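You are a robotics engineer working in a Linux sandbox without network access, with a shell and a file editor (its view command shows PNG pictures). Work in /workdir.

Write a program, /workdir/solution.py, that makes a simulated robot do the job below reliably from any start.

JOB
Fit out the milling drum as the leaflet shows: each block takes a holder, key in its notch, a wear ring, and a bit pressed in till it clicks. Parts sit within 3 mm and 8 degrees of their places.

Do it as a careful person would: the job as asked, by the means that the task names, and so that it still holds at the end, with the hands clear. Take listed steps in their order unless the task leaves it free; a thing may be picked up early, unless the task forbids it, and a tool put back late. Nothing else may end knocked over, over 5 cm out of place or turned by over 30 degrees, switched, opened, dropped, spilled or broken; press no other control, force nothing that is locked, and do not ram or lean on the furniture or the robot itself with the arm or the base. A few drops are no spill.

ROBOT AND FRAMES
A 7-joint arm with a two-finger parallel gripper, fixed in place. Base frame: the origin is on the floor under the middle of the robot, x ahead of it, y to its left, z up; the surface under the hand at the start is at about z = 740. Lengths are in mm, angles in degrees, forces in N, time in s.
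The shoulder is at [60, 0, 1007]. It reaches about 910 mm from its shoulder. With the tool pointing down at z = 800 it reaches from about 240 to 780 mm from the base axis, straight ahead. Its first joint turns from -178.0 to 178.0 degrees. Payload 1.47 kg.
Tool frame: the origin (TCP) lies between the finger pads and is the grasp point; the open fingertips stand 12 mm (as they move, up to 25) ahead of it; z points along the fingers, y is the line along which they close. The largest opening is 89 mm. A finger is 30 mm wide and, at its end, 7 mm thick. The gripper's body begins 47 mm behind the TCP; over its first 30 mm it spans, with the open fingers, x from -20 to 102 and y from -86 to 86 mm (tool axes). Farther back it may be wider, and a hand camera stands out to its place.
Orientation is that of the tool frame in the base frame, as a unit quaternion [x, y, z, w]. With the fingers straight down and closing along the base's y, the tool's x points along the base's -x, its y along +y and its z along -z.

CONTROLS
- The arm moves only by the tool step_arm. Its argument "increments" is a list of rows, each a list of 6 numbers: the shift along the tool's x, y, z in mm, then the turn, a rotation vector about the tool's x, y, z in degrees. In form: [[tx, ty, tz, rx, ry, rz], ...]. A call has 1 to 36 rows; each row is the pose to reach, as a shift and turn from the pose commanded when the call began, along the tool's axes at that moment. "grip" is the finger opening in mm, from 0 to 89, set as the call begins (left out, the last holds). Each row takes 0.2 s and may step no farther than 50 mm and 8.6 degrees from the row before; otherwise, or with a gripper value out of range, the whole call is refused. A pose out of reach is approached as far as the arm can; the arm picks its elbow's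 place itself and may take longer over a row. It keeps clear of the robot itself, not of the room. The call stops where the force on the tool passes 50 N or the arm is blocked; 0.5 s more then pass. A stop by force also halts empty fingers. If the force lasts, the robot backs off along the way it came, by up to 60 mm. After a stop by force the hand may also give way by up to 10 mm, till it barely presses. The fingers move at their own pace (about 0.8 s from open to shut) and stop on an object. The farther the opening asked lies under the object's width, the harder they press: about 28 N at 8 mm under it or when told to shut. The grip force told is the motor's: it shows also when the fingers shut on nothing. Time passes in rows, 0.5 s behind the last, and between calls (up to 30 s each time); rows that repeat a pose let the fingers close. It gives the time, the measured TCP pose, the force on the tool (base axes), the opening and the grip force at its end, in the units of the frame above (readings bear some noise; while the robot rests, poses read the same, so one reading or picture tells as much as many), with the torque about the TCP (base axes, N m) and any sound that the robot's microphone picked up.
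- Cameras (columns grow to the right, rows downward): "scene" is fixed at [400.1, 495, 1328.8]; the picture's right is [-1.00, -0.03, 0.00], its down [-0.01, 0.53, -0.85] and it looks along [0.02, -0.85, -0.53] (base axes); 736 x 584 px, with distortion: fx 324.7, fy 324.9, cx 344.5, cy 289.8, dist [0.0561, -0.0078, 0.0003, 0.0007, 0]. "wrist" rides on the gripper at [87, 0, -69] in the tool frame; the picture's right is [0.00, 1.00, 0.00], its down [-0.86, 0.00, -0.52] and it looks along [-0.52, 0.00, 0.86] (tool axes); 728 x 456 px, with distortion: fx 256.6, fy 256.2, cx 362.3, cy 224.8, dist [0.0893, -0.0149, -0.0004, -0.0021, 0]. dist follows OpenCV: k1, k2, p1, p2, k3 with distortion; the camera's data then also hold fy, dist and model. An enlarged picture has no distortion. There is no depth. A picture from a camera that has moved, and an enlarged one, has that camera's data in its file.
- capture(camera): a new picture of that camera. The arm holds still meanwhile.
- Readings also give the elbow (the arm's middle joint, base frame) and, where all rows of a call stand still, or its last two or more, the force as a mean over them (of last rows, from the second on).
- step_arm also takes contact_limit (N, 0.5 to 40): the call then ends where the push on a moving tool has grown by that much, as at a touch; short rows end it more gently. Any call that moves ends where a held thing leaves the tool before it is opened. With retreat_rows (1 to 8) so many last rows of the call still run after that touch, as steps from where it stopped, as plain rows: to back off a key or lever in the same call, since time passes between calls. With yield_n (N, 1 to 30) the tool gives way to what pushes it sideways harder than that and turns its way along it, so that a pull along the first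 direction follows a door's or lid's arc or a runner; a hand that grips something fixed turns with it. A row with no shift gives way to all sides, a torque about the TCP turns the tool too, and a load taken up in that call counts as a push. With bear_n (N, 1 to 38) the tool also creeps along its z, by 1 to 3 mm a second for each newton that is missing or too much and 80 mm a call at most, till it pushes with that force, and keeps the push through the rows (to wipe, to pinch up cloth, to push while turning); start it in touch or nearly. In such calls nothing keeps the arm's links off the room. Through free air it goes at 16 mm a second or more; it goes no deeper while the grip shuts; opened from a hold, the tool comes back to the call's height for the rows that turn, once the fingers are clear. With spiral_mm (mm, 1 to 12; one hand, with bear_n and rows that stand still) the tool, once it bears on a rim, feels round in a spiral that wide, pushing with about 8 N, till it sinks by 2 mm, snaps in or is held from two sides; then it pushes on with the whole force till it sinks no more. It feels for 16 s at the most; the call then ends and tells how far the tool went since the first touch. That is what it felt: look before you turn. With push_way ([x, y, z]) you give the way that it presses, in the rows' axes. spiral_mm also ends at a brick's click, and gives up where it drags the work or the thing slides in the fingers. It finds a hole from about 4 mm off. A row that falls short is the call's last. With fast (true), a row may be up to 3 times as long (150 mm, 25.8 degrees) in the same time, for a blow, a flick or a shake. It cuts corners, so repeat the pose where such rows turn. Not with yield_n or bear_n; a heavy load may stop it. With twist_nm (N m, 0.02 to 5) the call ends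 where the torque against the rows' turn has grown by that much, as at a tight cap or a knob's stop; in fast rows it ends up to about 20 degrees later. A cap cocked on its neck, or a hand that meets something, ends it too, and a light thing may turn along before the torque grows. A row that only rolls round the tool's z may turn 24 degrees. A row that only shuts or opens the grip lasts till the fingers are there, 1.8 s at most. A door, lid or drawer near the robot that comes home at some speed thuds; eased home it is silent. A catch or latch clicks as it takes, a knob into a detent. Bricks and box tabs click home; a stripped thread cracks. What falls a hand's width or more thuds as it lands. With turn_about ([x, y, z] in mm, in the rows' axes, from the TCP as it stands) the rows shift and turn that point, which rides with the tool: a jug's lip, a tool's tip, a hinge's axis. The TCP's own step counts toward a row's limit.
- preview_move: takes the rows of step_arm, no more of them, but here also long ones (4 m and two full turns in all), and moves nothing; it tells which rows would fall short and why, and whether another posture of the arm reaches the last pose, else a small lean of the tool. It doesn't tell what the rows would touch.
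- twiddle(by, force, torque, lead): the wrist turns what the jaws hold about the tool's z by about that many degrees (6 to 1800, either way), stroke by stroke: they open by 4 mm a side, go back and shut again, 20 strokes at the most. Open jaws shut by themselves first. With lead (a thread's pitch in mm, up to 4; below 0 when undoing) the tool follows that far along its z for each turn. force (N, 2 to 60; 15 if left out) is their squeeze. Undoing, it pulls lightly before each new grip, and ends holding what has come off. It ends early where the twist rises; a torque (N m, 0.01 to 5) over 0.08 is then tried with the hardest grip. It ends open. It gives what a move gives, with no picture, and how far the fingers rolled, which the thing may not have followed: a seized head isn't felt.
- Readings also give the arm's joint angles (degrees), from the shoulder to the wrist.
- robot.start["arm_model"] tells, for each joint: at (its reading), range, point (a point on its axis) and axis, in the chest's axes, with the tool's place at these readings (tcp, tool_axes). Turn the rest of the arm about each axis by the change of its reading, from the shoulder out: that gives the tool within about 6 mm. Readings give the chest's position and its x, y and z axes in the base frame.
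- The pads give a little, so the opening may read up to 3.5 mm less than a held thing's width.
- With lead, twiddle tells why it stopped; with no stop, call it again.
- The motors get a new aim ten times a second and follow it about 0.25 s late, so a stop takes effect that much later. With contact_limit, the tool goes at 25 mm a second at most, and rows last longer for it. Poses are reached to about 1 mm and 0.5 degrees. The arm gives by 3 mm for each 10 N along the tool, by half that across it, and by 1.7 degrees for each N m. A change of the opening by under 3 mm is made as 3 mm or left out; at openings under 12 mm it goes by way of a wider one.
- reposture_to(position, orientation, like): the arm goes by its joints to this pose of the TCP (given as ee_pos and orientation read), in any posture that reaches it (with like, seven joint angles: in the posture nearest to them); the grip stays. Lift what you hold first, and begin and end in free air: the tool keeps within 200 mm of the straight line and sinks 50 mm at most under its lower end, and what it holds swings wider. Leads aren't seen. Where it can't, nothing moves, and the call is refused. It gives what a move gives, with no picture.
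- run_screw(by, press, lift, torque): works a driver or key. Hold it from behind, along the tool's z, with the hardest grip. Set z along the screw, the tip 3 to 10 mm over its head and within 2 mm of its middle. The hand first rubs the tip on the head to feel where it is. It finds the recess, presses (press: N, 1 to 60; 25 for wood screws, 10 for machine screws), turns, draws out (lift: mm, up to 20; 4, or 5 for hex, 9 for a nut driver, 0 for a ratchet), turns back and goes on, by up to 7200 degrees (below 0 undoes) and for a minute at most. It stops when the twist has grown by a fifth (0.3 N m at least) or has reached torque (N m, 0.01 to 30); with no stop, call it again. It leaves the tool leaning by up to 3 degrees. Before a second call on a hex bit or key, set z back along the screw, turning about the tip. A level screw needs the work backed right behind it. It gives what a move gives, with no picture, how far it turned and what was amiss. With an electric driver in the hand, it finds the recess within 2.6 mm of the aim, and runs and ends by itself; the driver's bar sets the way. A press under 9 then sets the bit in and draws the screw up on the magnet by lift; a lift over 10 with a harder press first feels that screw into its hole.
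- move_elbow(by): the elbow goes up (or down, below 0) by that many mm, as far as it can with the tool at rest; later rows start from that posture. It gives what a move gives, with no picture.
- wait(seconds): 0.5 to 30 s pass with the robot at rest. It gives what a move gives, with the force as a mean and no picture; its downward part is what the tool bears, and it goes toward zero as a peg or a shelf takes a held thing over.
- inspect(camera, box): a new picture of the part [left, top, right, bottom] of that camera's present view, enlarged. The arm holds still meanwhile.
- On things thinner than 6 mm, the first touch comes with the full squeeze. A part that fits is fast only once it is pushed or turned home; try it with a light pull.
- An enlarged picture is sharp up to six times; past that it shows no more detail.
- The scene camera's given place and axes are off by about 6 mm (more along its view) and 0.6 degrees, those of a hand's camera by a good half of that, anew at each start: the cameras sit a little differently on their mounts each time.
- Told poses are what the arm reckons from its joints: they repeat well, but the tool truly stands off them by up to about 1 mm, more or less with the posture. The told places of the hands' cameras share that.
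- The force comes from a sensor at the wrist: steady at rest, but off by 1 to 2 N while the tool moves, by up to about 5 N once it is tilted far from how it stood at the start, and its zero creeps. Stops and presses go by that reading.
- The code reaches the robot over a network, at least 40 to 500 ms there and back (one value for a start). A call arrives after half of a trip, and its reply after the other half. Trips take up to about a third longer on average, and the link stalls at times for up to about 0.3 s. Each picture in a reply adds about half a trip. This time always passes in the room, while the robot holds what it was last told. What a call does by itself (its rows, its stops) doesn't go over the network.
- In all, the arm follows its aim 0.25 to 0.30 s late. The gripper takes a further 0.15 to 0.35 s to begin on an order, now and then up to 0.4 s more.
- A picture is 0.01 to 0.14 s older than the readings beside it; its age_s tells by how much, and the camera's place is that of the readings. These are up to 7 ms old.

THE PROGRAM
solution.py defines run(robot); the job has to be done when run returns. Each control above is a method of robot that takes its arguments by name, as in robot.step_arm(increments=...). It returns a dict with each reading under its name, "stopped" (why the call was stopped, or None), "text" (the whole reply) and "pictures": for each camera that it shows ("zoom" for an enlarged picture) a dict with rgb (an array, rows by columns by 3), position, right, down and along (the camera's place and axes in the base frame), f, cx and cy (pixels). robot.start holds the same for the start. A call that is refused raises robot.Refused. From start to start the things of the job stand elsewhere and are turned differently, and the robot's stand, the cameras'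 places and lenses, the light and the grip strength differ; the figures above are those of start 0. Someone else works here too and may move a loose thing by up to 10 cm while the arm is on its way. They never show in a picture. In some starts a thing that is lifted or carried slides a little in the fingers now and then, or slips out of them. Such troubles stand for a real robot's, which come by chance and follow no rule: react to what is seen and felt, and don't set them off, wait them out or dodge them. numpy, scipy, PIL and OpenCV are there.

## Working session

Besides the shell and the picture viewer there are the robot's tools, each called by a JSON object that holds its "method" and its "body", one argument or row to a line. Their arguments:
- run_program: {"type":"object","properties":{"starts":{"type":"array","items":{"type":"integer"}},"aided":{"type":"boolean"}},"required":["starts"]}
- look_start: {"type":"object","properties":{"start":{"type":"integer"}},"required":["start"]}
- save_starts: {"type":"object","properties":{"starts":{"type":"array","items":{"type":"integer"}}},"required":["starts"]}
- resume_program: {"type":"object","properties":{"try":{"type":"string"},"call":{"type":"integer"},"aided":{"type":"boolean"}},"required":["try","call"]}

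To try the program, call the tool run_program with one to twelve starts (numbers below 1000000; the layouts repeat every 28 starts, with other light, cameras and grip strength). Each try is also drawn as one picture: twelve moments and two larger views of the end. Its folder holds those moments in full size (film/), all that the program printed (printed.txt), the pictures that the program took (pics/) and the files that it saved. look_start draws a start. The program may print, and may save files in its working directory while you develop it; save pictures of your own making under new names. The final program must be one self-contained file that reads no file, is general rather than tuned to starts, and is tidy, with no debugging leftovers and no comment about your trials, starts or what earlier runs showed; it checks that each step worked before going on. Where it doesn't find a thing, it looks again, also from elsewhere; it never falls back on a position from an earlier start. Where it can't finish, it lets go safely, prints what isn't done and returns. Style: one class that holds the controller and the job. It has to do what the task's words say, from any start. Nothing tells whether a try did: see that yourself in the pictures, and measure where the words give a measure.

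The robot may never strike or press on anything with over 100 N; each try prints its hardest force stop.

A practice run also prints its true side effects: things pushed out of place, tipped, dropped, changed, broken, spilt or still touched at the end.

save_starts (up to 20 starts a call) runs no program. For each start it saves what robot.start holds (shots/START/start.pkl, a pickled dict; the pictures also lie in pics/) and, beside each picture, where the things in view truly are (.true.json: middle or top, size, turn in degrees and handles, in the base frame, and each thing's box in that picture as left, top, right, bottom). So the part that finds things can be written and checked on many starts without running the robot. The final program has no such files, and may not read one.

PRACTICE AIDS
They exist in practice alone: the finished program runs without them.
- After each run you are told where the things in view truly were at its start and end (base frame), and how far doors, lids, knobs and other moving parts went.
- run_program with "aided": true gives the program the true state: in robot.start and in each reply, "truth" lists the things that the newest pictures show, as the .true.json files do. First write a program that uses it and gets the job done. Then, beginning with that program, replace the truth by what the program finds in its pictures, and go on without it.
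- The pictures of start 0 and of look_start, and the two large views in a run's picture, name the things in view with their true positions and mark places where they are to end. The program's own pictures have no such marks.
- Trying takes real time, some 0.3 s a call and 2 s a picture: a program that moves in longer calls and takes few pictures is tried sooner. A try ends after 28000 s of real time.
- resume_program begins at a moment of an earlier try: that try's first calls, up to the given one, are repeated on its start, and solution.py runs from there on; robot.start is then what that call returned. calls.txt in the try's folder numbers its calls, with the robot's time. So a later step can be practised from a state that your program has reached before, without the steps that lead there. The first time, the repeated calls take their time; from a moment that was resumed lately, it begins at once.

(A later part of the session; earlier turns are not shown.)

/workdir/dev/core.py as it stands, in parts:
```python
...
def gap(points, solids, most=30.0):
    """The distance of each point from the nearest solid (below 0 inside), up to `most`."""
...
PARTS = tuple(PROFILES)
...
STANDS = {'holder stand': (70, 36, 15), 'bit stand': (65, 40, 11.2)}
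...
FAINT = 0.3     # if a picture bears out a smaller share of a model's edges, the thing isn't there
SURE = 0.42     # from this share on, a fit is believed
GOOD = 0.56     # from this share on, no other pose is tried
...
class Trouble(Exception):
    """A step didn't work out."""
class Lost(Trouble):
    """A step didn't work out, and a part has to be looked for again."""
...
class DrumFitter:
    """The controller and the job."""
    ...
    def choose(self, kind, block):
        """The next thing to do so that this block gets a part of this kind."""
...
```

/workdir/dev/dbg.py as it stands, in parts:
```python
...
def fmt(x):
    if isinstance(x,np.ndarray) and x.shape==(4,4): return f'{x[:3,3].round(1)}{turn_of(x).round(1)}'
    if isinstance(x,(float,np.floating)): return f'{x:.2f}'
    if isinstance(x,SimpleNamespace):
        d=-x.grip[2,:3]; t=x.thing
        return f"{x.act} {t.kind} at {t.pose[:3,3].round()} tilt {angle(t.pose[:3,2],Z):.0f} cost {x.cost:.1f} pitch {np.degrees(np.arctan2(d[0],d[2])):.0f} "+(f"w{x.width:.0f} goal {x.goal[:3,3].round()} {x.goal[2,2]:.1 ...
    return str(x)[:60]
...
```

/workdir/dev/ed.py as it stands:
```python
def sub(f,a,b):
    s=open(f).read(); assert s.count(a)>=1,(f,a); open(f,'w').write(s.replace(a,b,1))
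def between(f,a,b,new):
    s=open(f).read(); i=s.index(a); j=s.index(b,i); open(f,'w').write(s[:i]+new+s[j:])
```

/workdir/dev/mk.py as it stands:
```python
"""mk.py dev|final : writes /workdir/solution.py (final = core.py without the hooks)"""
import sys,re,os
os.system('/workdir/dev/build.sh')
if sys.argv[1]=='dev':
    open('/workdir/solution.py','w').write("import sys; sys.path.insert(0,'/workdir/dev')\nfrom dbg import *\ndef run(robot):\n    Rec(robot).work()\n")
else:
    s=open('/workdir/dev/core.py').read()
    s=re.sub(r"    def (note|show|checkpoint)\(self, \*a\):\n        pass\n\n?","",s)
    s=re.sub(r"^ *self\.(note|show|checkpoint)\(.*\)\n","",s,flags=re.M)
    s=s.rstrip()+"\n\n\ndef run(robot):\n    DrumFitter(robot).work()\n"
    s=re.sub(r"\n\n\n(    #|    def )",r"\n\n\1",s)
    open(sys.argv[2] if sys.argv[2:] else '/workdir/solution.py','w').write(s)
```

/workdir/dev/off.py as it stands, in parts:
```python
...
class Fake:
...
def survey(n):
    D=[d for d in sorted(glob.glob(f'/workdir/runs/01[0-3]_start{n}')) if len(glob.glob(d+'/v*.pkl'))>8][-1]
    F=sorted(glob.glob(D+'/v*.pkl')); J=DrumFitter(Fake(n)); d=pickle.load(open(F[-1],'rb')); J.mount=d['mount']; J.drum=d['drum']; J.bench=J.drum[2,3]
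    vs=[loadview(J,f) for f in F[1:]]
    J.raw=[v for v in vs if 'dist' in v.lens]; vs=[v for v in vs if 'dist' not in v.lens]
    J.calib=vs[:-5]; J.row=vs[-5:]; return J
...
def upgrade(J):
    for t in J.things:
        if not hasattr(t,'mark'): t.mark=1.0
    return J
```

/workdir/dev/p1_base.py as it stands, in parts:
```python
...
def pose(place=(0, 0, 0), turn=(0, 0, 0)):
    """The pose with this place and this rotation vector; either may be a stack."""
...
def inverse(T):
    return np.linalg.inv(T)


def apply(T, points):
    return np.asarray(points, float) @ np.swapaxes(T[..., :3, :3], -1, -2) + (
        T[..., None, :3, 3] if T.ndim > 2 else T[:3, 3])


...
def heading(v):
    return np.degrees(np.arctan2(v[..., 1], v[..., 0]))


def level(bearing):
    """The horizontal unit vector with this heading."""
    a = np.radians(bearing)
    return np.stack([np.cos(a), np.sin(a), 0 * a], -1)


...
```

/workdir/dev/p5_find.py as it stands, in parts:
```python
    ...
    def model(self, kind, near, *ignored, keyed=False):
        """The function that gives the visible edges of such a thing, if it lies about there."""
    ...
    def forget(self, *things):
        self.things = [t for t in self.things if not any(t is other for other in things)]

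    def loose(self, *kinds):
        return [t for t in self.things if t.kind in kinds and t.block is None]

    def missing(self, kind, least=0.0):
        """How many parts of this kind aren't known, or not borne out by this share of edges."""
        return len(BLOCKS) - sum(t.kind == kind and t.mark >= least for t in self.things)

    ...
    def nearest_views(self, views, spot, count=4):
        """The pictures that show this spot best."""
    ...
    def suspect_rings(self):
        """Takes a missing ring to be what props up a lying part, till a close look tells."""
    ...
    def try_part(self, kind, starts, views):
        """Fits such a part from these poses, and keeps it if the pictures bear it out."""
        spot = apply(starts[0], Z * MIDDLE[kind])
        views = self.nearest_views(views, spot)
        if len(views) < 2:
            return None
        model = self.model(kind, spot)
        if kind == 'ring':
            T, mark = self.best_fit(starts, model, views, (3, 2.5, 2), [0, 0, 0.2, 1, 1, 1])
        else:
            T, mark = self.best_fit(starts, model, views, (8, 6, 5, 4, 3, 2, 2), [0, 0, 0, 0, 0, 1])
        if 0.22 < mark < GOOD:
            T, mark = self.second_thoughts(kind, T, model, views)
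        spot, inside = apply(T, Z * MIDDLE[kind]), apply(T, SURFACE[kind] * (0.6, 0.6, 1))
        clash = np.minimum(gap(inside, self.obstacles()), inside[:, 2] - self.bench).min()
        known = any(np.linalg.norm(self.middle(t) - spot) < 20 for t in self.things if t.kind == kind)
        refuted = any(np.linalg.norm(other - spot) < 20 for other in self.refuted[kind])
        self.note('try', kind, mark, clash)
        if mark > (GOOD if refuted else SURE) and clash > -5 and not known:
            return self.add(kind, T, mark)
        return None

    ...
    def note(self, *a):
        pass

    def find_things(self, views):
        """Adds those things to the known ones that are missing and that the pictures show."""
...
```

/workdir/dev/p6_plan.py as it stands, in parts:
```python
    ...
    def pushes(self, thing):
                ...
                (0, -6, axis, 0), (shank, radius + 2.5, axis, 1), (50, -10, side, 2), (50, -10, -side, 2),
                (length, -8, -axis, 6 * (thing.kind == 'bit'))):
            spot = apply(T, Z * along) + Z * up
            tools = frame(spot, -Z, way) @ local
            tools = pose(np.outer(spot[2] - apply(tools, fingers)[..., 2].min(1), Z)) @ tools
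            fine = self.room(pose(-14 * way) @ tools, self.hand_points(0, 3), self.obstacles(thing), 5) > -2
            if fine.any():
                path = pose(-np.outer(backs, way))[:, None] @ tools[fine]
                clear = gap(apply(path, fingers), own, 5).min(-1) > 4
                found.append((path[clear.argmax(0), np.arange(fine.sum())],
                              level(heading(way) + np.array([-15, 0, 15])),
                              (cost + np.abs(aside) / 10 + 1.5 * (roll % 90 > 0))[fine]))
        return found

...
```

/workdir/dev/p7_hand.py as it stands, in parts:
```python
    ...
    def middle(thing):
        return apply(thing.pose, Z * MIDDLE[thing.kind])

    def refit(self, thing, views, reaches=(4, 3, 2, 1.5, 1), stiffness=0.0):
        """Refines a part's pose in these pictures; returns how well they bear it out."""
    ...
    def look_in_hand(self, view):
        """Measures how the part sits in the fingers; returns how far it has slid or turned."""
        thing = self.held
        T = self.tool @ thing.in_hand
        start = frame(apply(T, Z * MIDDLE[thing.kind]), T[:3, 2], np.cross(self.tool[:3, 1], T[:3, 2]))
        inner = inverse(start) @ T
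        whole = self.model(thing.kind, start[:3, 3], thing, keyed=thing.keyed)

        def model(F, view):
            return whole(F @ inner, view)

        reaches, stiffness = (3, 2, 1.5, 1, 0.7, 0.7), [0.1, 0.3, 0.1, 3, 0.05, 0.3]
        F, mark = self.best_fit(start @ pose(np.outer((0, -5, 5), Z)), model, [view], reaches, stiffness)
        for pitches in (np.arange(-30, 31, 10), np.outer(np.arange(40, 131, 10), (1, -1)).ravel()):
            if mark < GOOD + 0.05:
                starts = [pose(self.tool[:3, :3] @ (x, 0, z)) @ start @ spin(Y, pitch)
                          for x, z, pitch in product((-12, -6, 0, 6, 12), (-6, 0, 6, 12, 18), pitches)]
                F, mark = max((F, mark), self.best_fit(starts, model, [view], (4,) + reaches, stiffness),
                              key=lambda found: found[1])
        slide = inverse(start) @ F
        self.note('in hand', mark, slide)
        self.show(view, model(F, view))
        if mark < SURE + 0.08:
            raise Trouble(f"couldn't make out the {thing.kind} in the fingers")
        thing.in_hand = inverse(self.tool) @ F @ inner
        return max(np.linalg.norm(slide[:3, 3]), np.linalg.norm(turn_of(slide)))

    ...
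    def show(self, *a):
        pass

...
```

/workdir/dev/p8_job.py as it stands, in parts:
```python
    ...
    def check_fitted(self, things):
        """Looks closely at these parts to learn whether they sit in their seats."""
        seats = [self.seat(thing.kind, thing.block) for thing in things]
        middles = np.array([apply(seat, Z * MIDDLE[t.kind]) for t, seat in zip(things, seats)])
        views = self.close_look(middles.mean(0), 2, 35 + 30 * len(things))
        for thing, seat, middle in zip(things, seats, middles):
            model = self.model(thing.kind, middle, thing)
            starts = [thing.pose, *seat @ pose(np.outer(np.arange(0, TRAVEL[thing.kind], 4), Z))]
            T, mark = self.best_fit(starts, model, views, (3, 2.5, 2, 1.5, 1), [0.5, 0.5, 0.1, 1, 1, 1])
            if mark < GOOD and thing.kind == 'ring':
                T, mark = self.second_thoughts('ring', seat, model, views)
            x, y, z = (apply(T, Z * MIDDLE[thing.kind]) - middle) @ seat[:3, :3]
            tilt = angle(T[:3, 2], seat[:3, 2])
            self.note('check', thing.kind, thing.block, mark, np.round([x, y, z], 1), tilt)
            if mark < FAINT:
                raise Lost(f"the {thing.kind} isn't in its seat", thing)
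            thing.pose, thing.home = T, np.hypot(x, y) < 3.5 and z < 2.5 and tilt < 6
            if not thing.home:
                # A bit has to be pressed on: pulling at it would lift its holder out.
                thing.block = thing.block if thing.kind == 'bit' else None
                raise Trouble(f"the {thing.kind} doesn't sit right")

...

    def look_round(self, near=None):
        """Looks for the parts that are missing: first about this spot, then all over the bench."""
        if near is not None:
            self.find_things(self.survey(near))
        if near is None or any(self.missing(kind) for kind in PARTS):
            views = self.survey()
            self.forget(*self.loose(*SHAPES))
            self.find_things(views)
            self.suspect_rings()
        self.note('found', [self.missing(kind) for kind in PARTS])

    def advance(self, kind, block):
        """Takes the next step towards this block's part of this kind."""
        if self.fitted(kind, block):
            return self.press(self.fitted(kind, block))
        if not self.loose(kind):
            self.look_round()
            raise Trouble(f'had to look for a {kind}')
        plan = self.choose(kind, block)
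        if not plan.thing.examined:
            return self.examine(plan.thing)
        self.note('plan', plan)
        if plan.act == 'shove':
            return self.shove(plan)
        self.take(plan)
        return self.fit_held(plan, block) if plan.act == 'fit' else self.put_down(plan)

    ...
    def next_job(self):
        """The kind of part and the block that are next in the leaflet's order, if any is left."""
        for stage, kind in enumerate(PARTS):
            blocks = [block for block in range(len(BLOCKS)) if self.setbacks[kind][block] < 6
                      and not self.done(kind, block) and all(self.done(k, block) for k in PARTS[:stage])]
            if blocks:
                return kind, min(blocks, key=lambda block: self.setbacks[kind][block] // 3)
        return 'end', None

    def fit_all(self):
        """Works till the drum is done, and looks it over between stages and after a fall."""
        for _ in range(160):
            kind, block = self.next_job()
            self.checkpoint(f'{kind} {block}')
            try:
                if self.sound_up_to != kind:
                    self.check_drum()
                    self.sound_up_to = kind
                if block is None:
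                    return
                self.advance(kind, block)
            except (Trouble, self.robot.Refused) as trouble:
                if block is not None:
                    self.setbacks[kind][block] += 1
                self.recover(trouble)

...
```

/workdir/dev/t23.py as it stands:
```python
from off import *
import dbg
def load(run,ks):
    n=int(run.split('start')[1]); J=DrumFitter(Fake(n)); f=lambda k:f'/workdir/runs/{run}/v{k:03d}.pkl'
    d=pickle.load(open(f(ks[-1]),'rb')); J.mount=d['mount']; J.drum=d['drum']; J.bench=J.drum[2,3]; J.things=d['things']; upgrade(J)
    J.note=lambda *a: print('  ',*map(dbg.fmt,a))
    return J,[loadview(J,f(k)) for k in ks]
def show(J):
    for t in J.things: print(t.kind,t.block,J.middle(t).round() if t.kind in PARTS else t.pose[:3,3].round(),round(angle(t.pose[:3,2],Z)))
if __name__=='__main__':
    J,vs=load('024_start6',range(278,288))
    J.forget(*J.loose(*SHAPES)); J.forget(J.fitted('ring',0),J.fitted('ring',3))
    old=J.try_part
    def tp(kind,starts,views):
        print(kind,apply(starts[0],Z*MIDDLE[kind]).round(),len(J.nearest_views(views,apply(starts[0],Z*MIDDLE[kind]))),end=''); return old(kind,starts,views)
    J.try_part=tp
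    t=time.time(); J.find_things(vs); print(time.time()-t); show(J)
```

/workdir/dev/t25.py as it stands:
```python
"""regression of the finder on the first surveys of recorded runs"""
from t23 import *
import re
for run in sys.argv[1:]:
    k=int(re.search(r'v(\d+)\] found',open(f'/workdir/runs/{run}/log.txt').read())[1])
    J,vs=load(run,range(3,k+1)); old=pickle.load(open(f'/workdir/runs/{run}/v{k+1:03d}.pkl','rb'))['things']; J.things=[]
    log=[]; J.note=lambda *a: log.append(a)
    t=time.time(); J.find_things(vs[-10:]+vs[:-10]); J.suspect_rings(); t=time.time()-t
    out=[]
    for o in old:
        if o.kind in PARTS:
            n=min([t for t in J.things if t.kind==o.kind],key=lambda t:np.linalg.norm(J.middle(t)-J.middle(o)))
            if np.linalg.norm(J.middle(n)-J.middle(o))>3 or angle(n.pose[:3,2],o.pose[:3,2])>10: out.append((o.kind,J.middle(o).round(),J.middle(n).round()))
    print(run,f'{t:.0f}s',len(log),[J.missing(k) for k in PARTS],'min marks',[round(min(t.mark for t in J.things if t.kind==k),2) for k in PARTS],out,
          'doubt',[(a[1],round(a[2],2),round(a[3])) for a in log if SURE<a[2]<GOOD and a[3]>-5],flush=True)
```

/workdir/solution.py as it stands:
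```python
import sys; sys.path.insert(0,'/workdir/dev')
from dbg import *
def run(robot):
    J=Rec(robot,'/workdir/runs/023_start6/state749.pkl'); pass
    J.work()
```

```bash
cd /workdir/dev; cat > e1.py <<'E'
from ed import *
f='p5_find.py'
sub(f,"""        self.note('try', kind, mark, clash)
        if mark > (GOOD if refuted else SURE) and clash > -5 and not known:
""","""        shown = np.mean([len(model(T, view)) for view in views]) > 22
        self.note('try', kind, mark, clash)
        if mark > (GOOD if refuted or kind == 'ring' else SURE) and clash > -5 and shown and not known:
""")
f='p8_job.py'
between(f,"    def look_round(","    def advance",'''    def look_round(self, near=None):
        """Looks for the parts that are missing: first about this spot, then all over the bench."""
        views = [] if near is None else self.survey(near)
        if views:
            self.find_things(views)
        if not views or any(self.missing(kind) for kind in PARTS):
            views += self.survey()
            self.forget(*self.loose('leaflet', *STANDS))
            for thing in self.loose(*PARTS):
                thing.examined, best = False, self.nearest_views(views, self.middle(thing))
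                if self.refit(thing, best, (3, 2, 2)) < SURE:
                    self.forget(thing)
            self.find_things(views)
            self.suspect_rings()
        self.note('found', [self.missing(kind) for kind in PARTS])

''')
sub(f,"""            if mark < FAINT:
                raise Lost(f"the {thing.kind} isn't in its seat", thing)""","""            if mark < SURE or z < -5:
                raise Lost(f"the {thing.kind} isn't in its seat", thing)""")
sub(f,"self.setbacks[kind][block] < 6","self.setbacks[kind][block] < 9")
sub(f,"for _ in range(160):","for _ in range(200):")
f='p7_hand.py'
sub(f,"""        self.show(view, model(F, view))
        return F @""","""        self.show(view, model(F, view))
        if below and mark < SURE + 0.05 and self.setbacks[held.kind][block] < 2:
            self.sound_up_to = None
            raise Trouble("the block doesn't look as it should")
        return F @""")
f='p6_plan.py'
sub(f,"""                clear = gap(apply(path, fingers), own, 5).min(-1) > 4
                found.append((path[clear.argmax(0), np.arange(fine.sum())],
                              level(heading(way) + np.array([-15, 0, 15])),
                              (cost + np.abs(aside) / 10 + 1.5 * (roll % 90 > 0))[fine]))""","""                clear = gap(apply(path, fingers), own, 5).min(-1) > 4
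                starts = path[clear.argmax(0), np.arange(fine.sum())]
                bite = gap(apply(pose(15 * way) @ starts, fingers), own, 5).min(-1) < -3
                found.append((starts, level(heading(way) + np.array([-1, 0, 1]) * (15 if along == 50 else 5)),
                              np.where(bite, 0, np.inf) + (cost + np.abs(aside) / 10 + 1.5 * (roll % 90 > 0))[fine]))""")
E
python3 e1.py; ./build.sh; sed -n '/^def state/,$p' off.py; cat cover.py; cat t22.py | head -30
```

```text
def state(run,call):
    n=int(run.split('start')[1]); J=DrumFitter(Fake(n)); J.__dict__.update(pickle.load(open(f'/workdir/runs/{run}/state{call:03d}.pkl','rb'))); return J
def upgrade(J):
    for t in J.things:
        if not hasattr(t,'mark'): t.mark=1.0
    return J
"""random placements: cover.py seed count"""
import os; os.environ['OMP_NUM_THREADS']=os.environ['OPENBLAS_NUM_THREADS']='1'
from off import *
from dbg import fmt
seed=int(sys.argv[1]); rng=np.random.default_rng(seed)
S=[('023_start6',749),('023_start2',494),('023_start31',534),('022_start27',352)]
for it in range(int(sys.argv[2])):
    run,call=S[rng.integers(4)]; J=state(run,call); J.mishaps=[]; kind=PARTS[rng.integers(3)]
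    J.forget(*J.loose(*PARTS),*[t for t in J.things if t.block==3 and PARTS.index(t.kind)>=PARTS.index(kind)],*[t for t in J.things if t.block is not None and PARTS.index(t.kind)>PARTS.index(kind)])
    while True:
        x,y,a=rng.uniform(-200,260),rng.uniform(-450,450),rng.uniform(0,360); spot=apply(J.drum,[x,y,0])
        if kind=='ring': T=pose(spot)
        else: T=frame(spot+Z*PROFILES[kind][1][0][0],level(a),Z)@spin(Z,rng.uniform(-130,130))@pose(-50*Z)
        g=gap(apply(T,np.vstack([SURFACE[kind],EDGES[kind][:,:3]]+[KEY]*(kind=='holder'))),J.obstacles(),60).min()
        if 0.5<g<30 and np.linalg.norm((spot-J.shoulder)[:2])<800: break
    t=J.add(kind,T); t.keyed=kind=='holder'; t.examined=True; res=[]; t0=time.time(); T0=t.pose
    for k in range(4):
        try: p=J.choose(kind,3)
        except Trouble: res.append('NONE'); break
        res.append(f'{p.act}:{p.cost:.0f}')
        if p.act!='shove': break
        t.pose=pose(p.way*p.length)@t.pose
    if res[-1][:3] in('NON','sho'): pickle.dump((J.__dict__|dict(robot=None),T0),open(f'cache/bad{seed}_{it}.pkl','wb'))
    print(f'{seed}_{it}',run,kind,np.round([x,y,heading(apply(inverse(J.drum)@T0,Z)-apply(inverse(J.drum)@T0,0*Z)),g,np.linalg.norm((spot-J.shoulder)[:2])]),*res,round(time.time()-t0),flush=True)
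from off import *
from dbg import fmt
for run,call,kind in (('023_start2',252,'holder'),('023_start2',277,'holder'),('023_start6',749,'bit'),('023_start6',779,'bit')):
    J=state(run,call); t0=time.time()
    try: print(run,call,fmt(J.choose(kind,3)),round(time.time()-t0))
    except Trouble as e: print(e,round(time.time()-t0))
```

```bash
cd /workdir/dev; sed -i "s/'rb'))); return J$/'rb'))); return upgrade(J)/" off.py; python3 t22.py; python3 - <<'E'
from off import *
from dbg import fmt
d,T0=pickle.load(open('cache/bad1_104.pkl','rb')); J=DrumFitter(Fake(6)); J.__dict__.update(d); upgrade(J)
t=J.loose('ring')[0]; print(apply(inverse(J.drum),t.pose[:3,3]))
try: print(fmt(J.choose('ring',3)))
except Trouble as e: print(e)
E
python3 t25.py 023_start{46,6} | sed 's/np.float64//g'; python3 mk.py dev
```

```text
023_start2 252 shift holder at [709. 400. 763.] tilt 90 cost 17.5 pitch -105 w44 goal [ 462. -441.  762.] 0.0 3
023_start2 277 shift holder at [736. 461. 762.] tilt 90 cost 20.5 pitch -135 w44 goal [ 462. -441.  765.] 0.0 5
023_start6 749 shove bit at [453. 486. 760.] tilt 89 cost 10.9 pitch 6 [ 47. -37.  -0.] 63
023_start6 779 shove bit at [422. 504. 759.] tilt 89 cost 12.5 pitch 112 [ 52. -29.  -0.] 68
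[121.79 -95.56   0.  ]
found no way to take a ring
023_start46 34s 56 [np.int64(0), np.int64(0), np.int64(0)] min marks [(0.59), 0.0, (0.72)] [('holder', array([395., 350., 800.]), array([395., 350., 810.])), ('holder', array([395., 349., 801.]), array([395., 350., 810.])), ('ring', array([ 347., -145.,  750.]), array([ 342., -146.,  745.]))] doubt [('ring', (0.51), -5), ('ring', (0.51), 2)]
023_start6 40s 55 [np.int64(0), np.int64(0), np.int64(0)] min marks [(0.58), 0.0, (0.62)] [('ring', array([169., 697., 755.]), array([301., 290., 746.]))] doubt [('ring', (0.43), -2), ('ring', (0.42), -4), ('ring', (0.43), -4)]
```

{"method": "run_program", "body": {
  "starts": [30,34,33,36,10,40,41,14,43,16,45,47]
}}

```text
start 30: the program ran to its end; ended at 1091 s after 556 calls; force stops 0; side effects: none; picture: runs/025_start30/film.png
truly, at the start (base frame, mm): bit holder middle [619.0, 245.0, 781.0], turned 63.0 degrees; wear ring middle [380.0, -282.0, 745.0], turned -23.0 degrees; bit holder middle [585.0, 365.0, 781.0], turned 78.0 degrees; wear ring middle [458.0, -327.0, 745.0], turned -67.0 degrees; bit holder middle [322.0, 261.0, 781.0], turned -171.0 degrees; wear ring middle [332.0, -10.0, 745.0], turned 91.0 degrees; bit holder middle [599.0, 464.0, 781.0], turned -132.0 degrees; wear ring middle [554.0, -166.0, 745.0], turned 31.0 degrees; cutter bit middle [364.0, -161.0, 759.0], turned 71.0 degrees; cutter bit middle [498.0, -193.0, 759.0], turned -103.0 degrees; cutter bit middle [668.0, -222.0, 759.0], turned 80.0 degrees; cutter bit middle [494.0, -263.0, 759.0], turned 107.0 degrees; holder block middle [460.0, 435.0, 758.0], turned -90.0 degrees
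truly, at the end (base frame, mm): bit holder middle [551.0, -21.0, 853.0], turned -89.0 degrees; wear ring middle [502.0, 60.0, 903.0], turned 172.0 degrees; bit holder middle [443.0, 220.0, 879.0], turned -90.0 degrees; wear ring middle [462.0, 140.0, 911.0], turned 9.0 degrees; bit holder middle [516.0, 60.0, 865.0], turned -90.0 degrees; wear ring middle [422.0, 220.0, 914.0], turned 128.0 degrees; bit holder middle [479.0, 140.0, 874.0], turned -90.0 degrees; wear ring middle [542.0, -20.0, 892.0], turned 166.0 degrees; cutter bit middle [539.0, -20.0, 902.0], turned -48.0 degrees; cutter bit middle [499.0, 60.0, 913.0], turned -60.0 degrees; cutter bit middle [458.0, 140.0, 920.0], turned 73.0 degrees; cutter bit middle [417.0, 220.0, 922.0], turned 28.0 degrees; leaflet middle [822.0, 200.0, 873.0], turned -87.0 degrees
Setback: the holder isn't where it was.
Setback: the bit isn't where it was.
Setback: the bit isn't where it was.
The drum is fitted out.

start 34: the program ran to its end; ended at 1423 s after 620 calls; force stops 0; side effects: none; picture: runs/025_start34/film.png
truly, at the start (base frame, mm): bit holder middle [53.0, 458.0, 781.0], turned -92.0 degrees; wear ring middle [646.0, 140.0, 745.0], turned 179.0 degrees; bit holder middle [166.0, 697.0, 781.0], turned -132.0 degrees; wear ring middle [406.0, 119.0, 745.0], turned 21.0 degrees; bit holder middle [89.0, 539.0, 781.0], turned 18.0 degrees; wear ring middle [547.0, 66.0, 745.0], turned 132.0 degrees; bit holder middle [-6.0, 787.0, 781.0], turned -27.0 degrees; wear ring middle [301.0, 289.0, 745.0], turned 31.0 degrees; cutter bit middle [585.0, 400.0, 759.0], turned 48.0 degrees; cutter bit middle [458.0, 268.0, 759.0], turned 34.0 degrees; cutter bit middle [642.0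, 138.0, 763.0], turned -110.0 degrees; cutter bit middle [492.0, 455.0, 759.0], turned -38.0 degrees; holder block middle [46.0, 643.0, 758.0], turned -41.0 degrees
truly, at the end (base frame, mm): bit holder middle [275.0, 473.0, 874.0], turned -44.0 degrees; wear ring middle [178.0, 489.0, 914.0], turned 72.0 degrees; bit holder middle [357.0, 442.0, 865.0], turned -45.0 degrees; wear ring middle [348.0, 433.0, 903.0], turned 6.0 degrees; bit holder middle [439.0, 411.0, 853.0], turned -43.0 degrees; wear ring middle [263.0, 461.0, 911.0], turned -48.0 degrees; bit holder middle [193.0, 504.0, 879.0], turned -46.0 degrees; wear ring middle [432.0, 404.0, 892.0], turned 46.0 degrees; cutter bit middle [346.0, 431.0, 913.0], turned 23.0 degrees; cutter bit middle [260.0, 458.0, 920.0], turned -21.0 degrees; cutter bit middle [431.0, 403.0, 902.0], turned -19.0 degrees; cutter bit middle [174.0, 485.0, 922.0], turned 122.0 degrees; leaflet middle [445.0, 748.0, 873.0], turned -46.0 degrees; bit block middle [583.0, 251.0, 760.0], turned -45.0 degrees
Setback: the ring slipped out of the fingers.
Setback: the bit isn't where it was.
The drum is fitted out.

start 33: the program ran to its end; ended at 1273 s after 569 calls; force stops 0; side effects: none; picture: runs/025_start33/film.png
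truly, at the start (base frame, mm): bit holder middle [434.0, 547.0, 791.0], turned -93.0 degrees; wear ring middle [342.0, 109.0, 745.0], turned 5.0 degrees; bit holder middle [405.0, 797.0, 781.0], turned 45.0 degrees; wear ring middle [260.0, 52.0, 745.0], turned 72.0 degrees; bit holder middle [308.0, 458.0, 781.0], turned -98.0 degrees; wear ring middle [349.0, -52.0, 745.0], turned -59.0 degrees; bit holder middle [260.0, 668.0, 781.0], turned -105.0 degrees; wear ring middle [449.0, -60.0, 745.0], turned -48.0 degrees; cutter bit middle [291.0, -89.0, 759.0], turned 46.0 degrees; cutter bit middle [581.0, 154.0, 759.0], turned 86.0 degrees; cutter bit middle [229.0, -45.0, 759.0], turned 92.0 degrees; cutter bit middle [598.0, 223.0, 759.0], turned -8.0 degrees
truly, at the end (base frame, mm): bit holder middle [466.0, 310.0, 865.0], turned -91.0 degrees; wear ring middle [412.0, 390.0, 911.0], turned -98.0 degrees; bit holder middle [406.0, 846.0, 760.0], turned 123.0 degrees; wear ring middle [260.0, 52.0, 745.0], turned 72.0 degrees; bit holder middle [501.0, 230.0, 852.0], turned -90.0 degrees; wear ring middle [452.0, 310.0, 903.0], turned -103.0 degrees; bit holder middle [430.0, 390.0, 874.0], turned -90.0 degrees; wear ring middle [491.0, 230.0, 892.0], turned -108.0 degrees; cutter bit middle [449.0, 310.0, 912.0], turned 27.0 degrees; cutter bit middle [489.0, 230.0, 902.0], turned -57.0 degrees; cutter bit middle [408.0, 390.0, 920.0], turned 22.0 degrees; cutter bit middle [598.0, 223.0, 759.0], turned -8.0 degrees; bit block middle [505.0, 59.0, 760.0], turned -83.0 degrees; leaflet middle [777.0, 307.0, 873.0], turned -92.0 degrees
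Setback: the holder isn't where it was.
Setback: found no way to take a holder.
Setback: found no way to take a holder.
Setback: found no way to take a holder.
Setback: found no way to take a holder.
Setback: found no way to take a holder.
Setback: found no way to take a holder.
Setback: found no way to take a holder.
Setback: found no way to take a holder.
Not done: the holder of block 4, the ring of block 4, the bit of block 4.

start 36: the program ran to its end; ended at 1017 s after 570 calls; force stops 0; side effects: none; picture: runs/025_start36/film.png
truly, at the start (base frame, mm): bit holder middle [336.0, 166.0, 781.0], turned 92.0 degrees; wear ring middle [486.0, -335.0, 745.0], turned -178.0 degrees; bit holder middle [394.0, 324.0, 781.0], turned 44.0 degrees; wear ring middle [405.0, -140.0, 745.0], turned 125.0 degrees; bit holder middle [508.0, 242.0, 791.0], turned -101.0 degrees; wear ring middle [417.0, 40.0, 745.0], turned -143.0 degrees; bit holder middle [403.0, 487.0, 781.0], turned -128.0 degrees; wear ring middle [688.0, -32.0, 745.0], turned 83.0 degrees; cutter bit middle [594.0, -139.0, 799.0], turned 58.0 degrees; cutter bit middle [681.0, 24.0, 759.0], turned 6.0 degrees; cutter bit middle [427.0, -236.0, 759.0], turned -112.0 degrees; cutter bit middle [609.0, -404.0, 759.0], turned -143.0 degrees; holder block middle [510.0, 385.0, 758.0], turned -90.0 degrees
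truly, at the end (base frame, mm): bit holder middle [566.0, 10.0, 865.0], turned -90.0 degrees; wear ring middle [552.0, 10.0, 903.0], turned -175.0 degrees; bit holder middle [493.0, 170.0, 879.0], turned -90.0 degrees; wear ring middle [591.0, -70.0, 892.0], turned -41.0 degrees; bit holder middle [600.0, -70.0, 852.0], turned -90.0 degrees; wear ring middle [472.0, 170.0, 914.0], turned -153.0 degrees; bit holder middle [529.0, 90.0, 874.0], turned -90.0 degrees; wear ring middle [512.0, 90.0, 911.0], turned 24.0 degrees; cutter bit middle [589.0, -70.0, 901.0], turned 124.0 degrees; cutter bit middle [466.0, 170.0, 922.0], turned -97.0 degrees; cutter bit middle [549.0, 10.0, 912.0], turned 42.0 degrees; cutter bit middle [508.0, 90.0, 919.0], turned -25.0 degrees; leaflet middle [870.0, -7.0, 873.0], turned -90.0 degrees; bit block middle [590.0, -285.0, 760.0], turned -90.0 degrees
Setback: the holder slid too far in the fingers.
Setback: the holder slipped out of the fingers.
Setback: the arm didn't get where it was sent (no clear way).
Setback: the arm didn't get where it was sent (no clear way).
Setback: the arm didn't get where it was sent (no clear way).
Setback: the fingers didn't get a true hold of the ring.
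Setback: the ring isn't where it was.
Setback: the bit isn't where it was.
The drum is fitted out.

start 10: the program ran to its end; ended at 1537 s after 774 calls; force stops 0; side effects: wj tooth4 on the floor; picture: runs/025_start10/film.png
truly, at the start (base frame, mm): bit holder middle [528.0, 567.0, 781.0], turned 108.0 degrees; wear ring middle [723.0, -51.0, 745.0], turned 131.0 degrees; bit holder middle [435.0, 363.0, 781.0], turned 75.0 degrees; wear ring middle [488.0, -296.0, 745.0], turned 166.0 degrees; bit holder middle [673.0, 479.0, 781.0], turned -52.0 degrees; wear ring middle [475.0, -210.0, 745.0], turned 61.0 degrees; bit holder middle [391.0, 148.0, 781.0], turned -42.0 degrees; wear ring middle [496.0, -141.0, 745.0], turned -144.0 degrees; cutter bit middle [423.0, 54.0, 759.0], turned -62.0 degrees; cutter bit middle [376.0, -166.0, 759.0], turned 147.0 degrees; cutter bit middle [427.0, -42.0, 759.0], turned -66.0 degrees; cutter bit middle [369.0, -310.0, 759.0], turned 55.0 degrees
truly, at the end (base frame, mm): bit holder middle [543.0, 220.0, 879.0], turned -90.0 degrees; wear ring middle [522.0, 220.0, 914.0], turned -80.0 degrees; bit holder middle [616.0, 60.0, 865.0], turned -90.0 degrees; wear ring middle [562.0, 140.0, 911.0], turned 95.0 degrees; bit holder middle [579.0, 140.0, 874.0], turned -89.0 degrees; wear ring middle [602.0, 60.0, 903.0], turned -12.0 degrees; bit holder middle [651.0, -21.0, 853.0], turned -90.0 degrees; wear ring middle [642.0, -21.0, 892.0], turned -55.0 degrees; cutter bit middle [599.0, 60.0, 912.0], turned 38.0 degrees; cutter bit middle [639.0, -21.0, 902.0], turned -102.0 degrees; cutter bit middle [558.0, 140.0, 919.0], turned 6.0 degrees; leaflet middle [920.0, -20.0, 873.0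], turned -89.0 degrees; bit block middle [640.0, -235.0, 760.0], turned -90.0 degrees
Setback: the ring slipped out of the fingers.
Setback: the arm didn't get where it was sent (no clear way).
Setback: the arm didn't get where it was sent (no clear way).
Setback: the arm didn't get where it was sent (no clear way).
Setback: the bit slipped out of the fingers.
Setback: the bit slipped out of the fingers.
Setback: had to look for a bit.
Setback: had to look for a bit.
Setback: had to look for a bit.
Setback: had to look for a bit.
Setback: had to look for a bit.
Setback: had to look for a bit.
Setback: had to look for a bit.
Setback: had to look for a bit.
Setback: had to look for a bit.
Not done: the bit of block 4.

start 40: the program ran to its end; ended at 1486 s after 673 calls; force stops 0; side effects: none; picture: runs/025_start40/film.png
truly, at the start (base frame, mm): bit holder middle [339.0, 122.0, 781.0], turned -166.0 degrees; wear ring middle [296.0, 22.0, 745.0], turned -178.0 degrees; bit holder middle [491.0, 508.0, 765.0], turned -23.0 degrees; wear ring middle [317.0, -201.0, 745.0], turned 65.0 degrees; bit holder middle [286.0, -29.0, 760.0], turned -99.0 degrees; wear ring middle [403.0, -373.0, 745.0], turned 166.0 degrees; bit holder middle [335.0, 389.0, 781.0], turned 162.0 degrees; wear ring middle [391.0, -266.0, 745.0], turned -172.0 degrees; cutter bit middle [753.0, -50.0, 759.0], turned 43.0 degrees; cutter bit middle [744.0, -133.0, 759.0], turned 50.0 degrees; cutter bit middle [402.0, -381.0, 768.0], turned -167.0 degrees; cutter bit middle [669.0, -369.0, 759.0], turned -50.0 degrees
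truly, at the end (base frame, mm): bit holder middle [551.0, -120.0, 853.0], turned -89.0 degrees; wear ring middle [462.0, 40.0, 911.0], turned -144.0 degrees; bit holder middle [479.0, 40.0, 874.0], turned -90.0 degrees; wear ring middle [502.0, -40.0, 903.0], turned 54.0 degrees; bit holder middle [442.0, 120.0, 880.0], turned -89.0 degrees; wear ring middle [420.0, 120.0, 914.0], turned -48.0 degrees; bit holder middle [515.0, -40.0, 865.0], turned -90.0 degrees; wear ring middle [542.0, -120.0, 892.0], turned -7.0 degrees; cutter bit middle [457.0, 40.0, 919.0], turned 48.0 degrees; cutter bit middle [499.0, -40.0, 913.0], turned 35.0 degrees; cutter bit middle [540.0, -120.0, 902.0], turned -2.0 degrees; cutter bit middle [414.0, 120.0, 921.0], turned 11.0 degrees; bit block middle [668.0, -252.0, 760.0], turned -80.0 degrees
Setback: the block doesn't look as it should.
Setback: the bit doesn't sit right.
Setback: the bit doesn't sit right.
Setback: the bit doesn't sit right.
Setback: the bit doesn't sit right.
Setback: the bit doesn't sit right.
Setback: the bit doesn't sit right.
Setback: the bit doesn't sit right.
Setback: the bit doesn't sit right.
The drum is fitted out.

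start 41: the program ran to its end; ended at 1162 s after 601 calls; force stops 0; side effects: none; picture: runs/025_start41/film.png
truly, at the start (base frame, mm): bit holder middle [158.0, 370.0, 781.0], turned 1.0 degrees; wear ring middle [649.0, 35.0, 745.0], turned 76.0 degrees; bit holder middle [115.0, 447.0, 781.0], turned -20.0 degrees; wear ring middle [267.0, 304.0, 745.0], turned 1.0 degrees; bit holder middle [-3.0, 569.0, 781.0], turned -141.0 degrees; wear ring middle [804.0, 215.0, 745.0], turned 49.0 degrees; bit holder middle [258.0, 690.0, 760.0], turned -121.0 degrees; wear ring middle [420.0, 90.0, 745.0], turned 9.0 degrees; cutter bit middle [819.0, 170.0, 759.0], turned 61.0 degrees; cutter bit middle [489.0, 160.0, 759.0], turned -104.0 degrees; cutter bit middle [736.0, 296.0, 759.0], turned 18.0 degrees; cutter bit middle [535.0, 187.0, 759.0], turned -93.0 degrees
truly, at the end (base frame, mm): bit holder middle [509.0, 340.0, 853.0], turned -46.0 degrees; wear ring middle [419.0, 362.0, 903.0], turned 33.0 degrees; bit holder middle [428.0, 372.0, 865.0], turned -44.0 degrees; wear ring middle [334.0, 391.0, 911.0], turned 150.0 degrees; bit holder middle [346.0, 403.0, 874.0], turned -44.0 degrees; wear ring middle [249.0, 418.0, 914.0], turned -22.0 degrees; bit holder middle [263.0, 433.0, 879.0], turned -46.0 degrees; wear ring middle [503.0, 333.0, 892.0], turned 173.0 degrees; cutter bit middle [245.0, 415.0, 922.0], turned 83.0 degrees; cutter bit middle [417.0, 360.0, 913.0], turned 98.0 degrees; cutter bit middle [331.0, 388.0, 920.0], turned 84.0 degrees; cutter bit middle [501.0, 332.0, 901.0], turned 110.0 degrees; leaflet middle [516.0, 590.0, 873.0], turned -45.0 degrees
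Setback: the block doesn't look as it should.
Setback: the ring slipped out of the fingers.
The drum is fitted out.

start 14: the program ran to its end; ended at 822 s after 459 calls; force stops 0; side effects: none; picture: runs/025_start14/film.png
truly, at the start (base frame, mm): bit holder middle [115.0, 596.0, 781.0], turned -91.0 degrees; wear ring middle [555.0, 10.0, 745.0], turned 131.0 degrees; bit holder middle [362.0, 577.0, 781.0], turned 157.0 degrees; wear ring middle [365.0, 159.0, 745.0], turned -120.0 degrees; bit holder middle [227.0, 616.0, 781.0], turned -98.0 degrees; wear ring middle [322.0, 254.0, 745.0], turned 166.0 degrees; bit holder middle [53.0, 469.0, 781.0], turned -70.0 degrees; wear ring middle [721.0, 150.0, 745.0], turned 101.0 degrees; cutter bit middle [443.0, 176.0, 759.0], turned -153.0 degrees; cutter bit middle [537.0, 432.0, 759.0], turned 93.0 degrees; cutter bit middle [582.0, 353.0, 759.0], turned 149.0 degrees; cutter bit middle [539.0, 93.0, 759.0], turned -1.0 degrees
truly, at the end (base frame, mm): bit holder middle [311.0, 438.0, 874.0], turned -45.0 degrees; wear ring middle [298.0, 426.0, 911.0], turned 171.0 degrees; bit holder middle [474.0, 375.0, 853.0], turned -46.0 degrees; wear ring middle [383.0, 398.0, 903.0], turned -103.0 degrees; bit holder middle [393.0, 407.0, 865.0], turned -46.0 degrees; wear ring middle [467.0, 369.0, 892.0], turned -118.0 degrees; bit holder middle [228.0, 469.0, 879.0], turned -45.0 degrees; wear ring middle [213.0, 454.0, 914.0], turned -23.0 degrees; cutter bit middle [381.0, 395.0, 912.0], turned 104.0 degrees; cutter bit middle [209.0, 450.0, 922.0], turned 65.0 degrees; cutter bit middle [296.0, 423.0, 920.0], turned 23.0 degrees; cutter bit middle [466.0, 367.0,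 901.0], turned -22.0 degrees; leaflet middle [642.0, 591.0, 873.0], turned -51.0 degrees; bit block middle [619.0, 216.0, 760.0], turned -45.0 degrees
The drum is fitted out.

start 43: the program ran to its end; ended at 988 s after 545 calls; force stops 0; side effects: none; picture: runs/025_start43/film.png
truly, at the start (base frame, mm): bit holder middle [387.0, 105.0, 781.0], turned 109.0 degrees; wear ring middle [480.0, -349.0, 745.0], turned -104.0 degrees; bit holder middle [467.0, 201.0, 761.0], turned -169.0 degrees; wear ring middle [407.0, -24.0, 745.0], turned 138.0 degrees; bit holder middle [613.0, 201.0, 781.0], turned -96.0 degrees; wear ring middle [516.0, -583.0, 745.0], turned -29.0 degrees; bit holder middle [581.0, 275.0, 781.0], turned -120.0 degrees; wear ring middle [635.0, -493.0, 745.0], turned 55.0 degrees; cutter bit middle [745.0, -77.0, 759.0], turned -132.0 degrees; cutter bit middle [345.0, -465.0, 759.0], turned 173.0 degrees; cutter bit middle [572.0, -531.0, 759.0], turned -154.0 degrees; cutter bit middle [386.0, -218.0, 759.0], turned -36.0 degrees; holder block middle [480.0, 313.0, 758.0], turned -97.0 degrees
truly, at the end (base frame, mm): bit holder middle [492.0, 70.0, 880.0], turned -90.0 degrees; wear ring middle [592.0, -171.0, 892.0], turned -132.0 degrees; bit holder middle [565.0, -90.0, 865.0], turned -91.0 degrees; wear ring middle [470.0, 70.0, 914.0], turned -74.0 degrees; bit holder middle [529.0, -10.0, 874.0], turned -89.0 degrees; wear ring middle [552.0, -90.0, 903.0], turned -25.0 degrees; bit holder middle [601.0, -171.0, 853.0], turned -90.0 degrees; wear ring middle [512.0, -10.0, 911.0], turned -171.0 degrees; cutter bit middle [589.0, -171.0, 902.0], turned -85.0 degrees; cutter bit middle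 [549.0, -90.0, 913.0], turned 31.0 degrees; cutter bit middle [508.0, -10.0, 920.0], turned 34.0 degrees; cutter bit middle [465.0, 70.0, 922.0], turned -7.0 degrees; leaflet middle [865.0, 21.0, 873.0], turned -76.0 degrees; bit block middle [590.0, -385.0, 760.0], turned -90.0 degrees
Setback: the holder isn't where it was.
Setback: the holder slipped out of the fingers.
The drum is fitted out.

start 16: the program ran to its end; ended at 917 s after 490 calls; force stops 0; side effects: none; picture: runs/025_start16/film.png
truly, at the start (base frame, mm): bit holder middle [210.0, 544.0, 781.0], turned -135.0 degrees; wear ring middle [557.0, 139.0, 745.0], turned -123.0 degrees; bit holder middle [70.0, 732.0, 781.0], turned -179.0 degrees; wear ring middle [600.0, -17.0, 745.0], turned 110.0 degrees; bit holder middle [275.0, 628.0, 781.0], turned -11.0 degrees; wear ring middle [428.0, 191.0, 745.0], turned -144.0 degrees; bit holder middle [155.0, 395.0, 781.0], turned 128.0 degrees; wear ring middle [781.0, 68.0, 745.0], turned -5.0 degrees; cutter bit middle [342.0, 282.0, 759.0], turned -77.0 degrees; cutter bit middle [770.0, 346.0, 759.0], turned -52.0 degrees; cutter bit middle [637.0, 149.0, 759.0], turned -95.0 degrees; cutter bit middle [590.0, 20.0, 759.0], turned 103.0 degrees
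truly, at the end (base frame, mm): bit holder middle [464.0, 407.0, 865.0], turned -44.0 degrees; wear ring middle [454.0, 398.0, 903.0], turned -107.0 degrees; bit holder middle [299.0, 469.0, 879.0], turned -45.0 degrees; wear ring middle [369.0, 426.0, 911.0], turned -94.0 degrees; bit holder middle [545.0, 375.0, 853.0], turned -44.0 degrees; wear ring middle [539.0, 369.0, 892.0], turned -94.0 degrees; bit holder middle [381.0, 438.0, 874.0], turned -45.0 degrees; wear ring middle [284.0, 454.0, 914.0], turned -141.0 degrees; cutter bit middle [452.0, 395.0, 913.0], turned 95.0 degrees; cutter bit middle [280.0, 450.0, 922.0], turned 26.0 degrees; cutter bit middle [537.0, 367.0, 902.0], turned -46.0 degrees; cutter bit middle [366.0, 423.0, 919.0], turned 141.0 degrees; leaflet middle [573.0, 650.0, 873.0], turned -39.0 degrees
The drum is fitted out.

start 45: the program ran to its end; ended at 1068 s after 550 calls; force stops 0; side effects: none; picture: runs/025_start45/film.png
truly, at the start (base frame, mm): bit holder middle [385.0, 231.0, 781.0], turned 109.0 degrees; wear ring middle [273.0, 42.0, 745.0], turned 77.0 degrees; bit holder middle [287.0, 273.0, 781.0], turned 105.0 degrees; wear ring middle [460.0, -254.0, 745.0], turned 163.0 degrees; bit holder middle [534.0, 399.0, 781.0], turned -47.0 degrees; wear ring middle [316.0, -202.0, 745.0], turned 125.0 degrees; bit holder middle [248.0, 115.0, 781.0], turned 152.0 degrees; wear ring middle [423.0, -380.0, 745.0], turned 140.0 degrees; cutter bit middle [479.0, -249.0, 769.0], turned -122.0 degrees; cutter bit middle [559.0, -208.0, 759.0], turned -51.0 degrees; cutter bit middle [447.0, -318.0, 759.0], turned -162.0 degrees; cutter bit middle [266.0, -319.0, 759.0], turned -113.0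 degrees
truly, at the end (base frame, mm): bit holder middle [500.0, -120.0, 852.0], turned -90.0 degrees; wear ring middle [412.0, 40.0, 911.0], turned -143.0 degrees; bit holder middle [429.0, 40.0, 874.0], turned -90.0 degrees; wear ring middle [371.0, 120.0, 914.0], turned -37.0 degrees; bit holder middle [466.0, -40.0, 865.0], turned -90.0 degrees; wear ring middle [491.0, -120.0, 892.0], turned -55.0 degrees; bit holder middle [392.0, 120.0, 879.0], turned -91.0 degrees; wear ring middle [452.0, -40.0, 903.0], turned -157.0 degrees; cutter bit middle [408.0, 40.0, 919.0], turned 176.0 degrees; cutter bit middle [365.0, 120.0, 922.0], turned -28.0 degrees; cutter bit middle [489.0, -120.0, 901.0], turned -68.0 degrees; cutter bit middle [449.0, -40.0, 913.0], turned 35.0 degrees; leaflet middle [751.0, 6.0, 873.0], turned -94.0 degrees; bit block middle [567.0, -326.0, 760.0], turned -107.0 degrees
Setback: the block doesn't look as it should.
Setback: the bit slipped out of the fingers.
The drum is fitted out.

start 47: the program ran to its end; ended at 982 s after 526 calls; force stops 0; side effects: none; picture: runs/025_start47/film.png
truly, at the start (base frame, mm): bit holder middle [241.0, 658.0, 781.0], turned -120.0 degrees; wear ring middle [389.0, 132.0, 745.0], turned 74.0 degrees; bit holder middle [360.0, 582.0, 781.0], turned -172.0 degrees; wear ring middle [855.0, 177.0, 745.0], turned -121.0 degrees; bit holder middle [180.0, 379.0, 781.0], turned -42.0 degrees; wear ring middle [815.0, 352.0, 745.0], turned 172.0 degrees; bit holder middle [95.0, 401.0, 760.0], turned -32.0 degrees; wear ring middle [580.0, 76.0, 745.0], turned 140.0 degrees; cutter bit middle [494.0, 98.0, 759.0], turned 32.0 degrees; cutter bit middle [627.0, -27.0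, 759.0], turned -36.0 degrees; cutter bit middle [424.0, 102.0, 759.0], turned 8.0 degrees; cutter bit middle [816.0, 360.0, 768.0], turned -20.0 degrees; holder block middle [152.0, 577.0, 758.0], turned -45.0 degrees
truly, at the end (base frame, mm): bit holder middle [346.0, 403.0, 874.0], turned -45.0 degrees; wear ring middle [503.0, 333.0, 892.0], turned -60.0 degrees; bit holder middle [510.0, 340.0, 853.0], turned -44.0 degrees; wear ring middle [334.0, 391.0, 911.0], turned 7.0 degrees; bit holder middle [428.0, 372.0, 865.0], turned -45.0 degrees; wear ring middle [248.0, 418.0, 914.0], turned -26.0 degrees; bit holder middle [263.0, 433.0, 879.0], turned -46.0 degrees; wear ring middle [419.0, 362.0, 903.0], turned 126.0 degrees; cutter bit middle [331.0, 388.0, 920.0], turned 80.0 degrees; cutter bit middle [416.0, 360.0, 912.0], turned 1.0 degrees; cutter bit middle [245.0, 414.0, 922.0], turned 34.0 degrees; cutter bit middle [502.0, 332.0, 901.0], turned -97.0 degrees; leaflet middle [568.0, 689.0, 873.0], turned -36.0 degrees; bit block middle [654.0, 180.0, 760.0], turned -45.0 degrees
Setback: the fingers didn't get a true hold of the ring.
Setback: the ring isn't where it was.
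The drum is fitted out.
```

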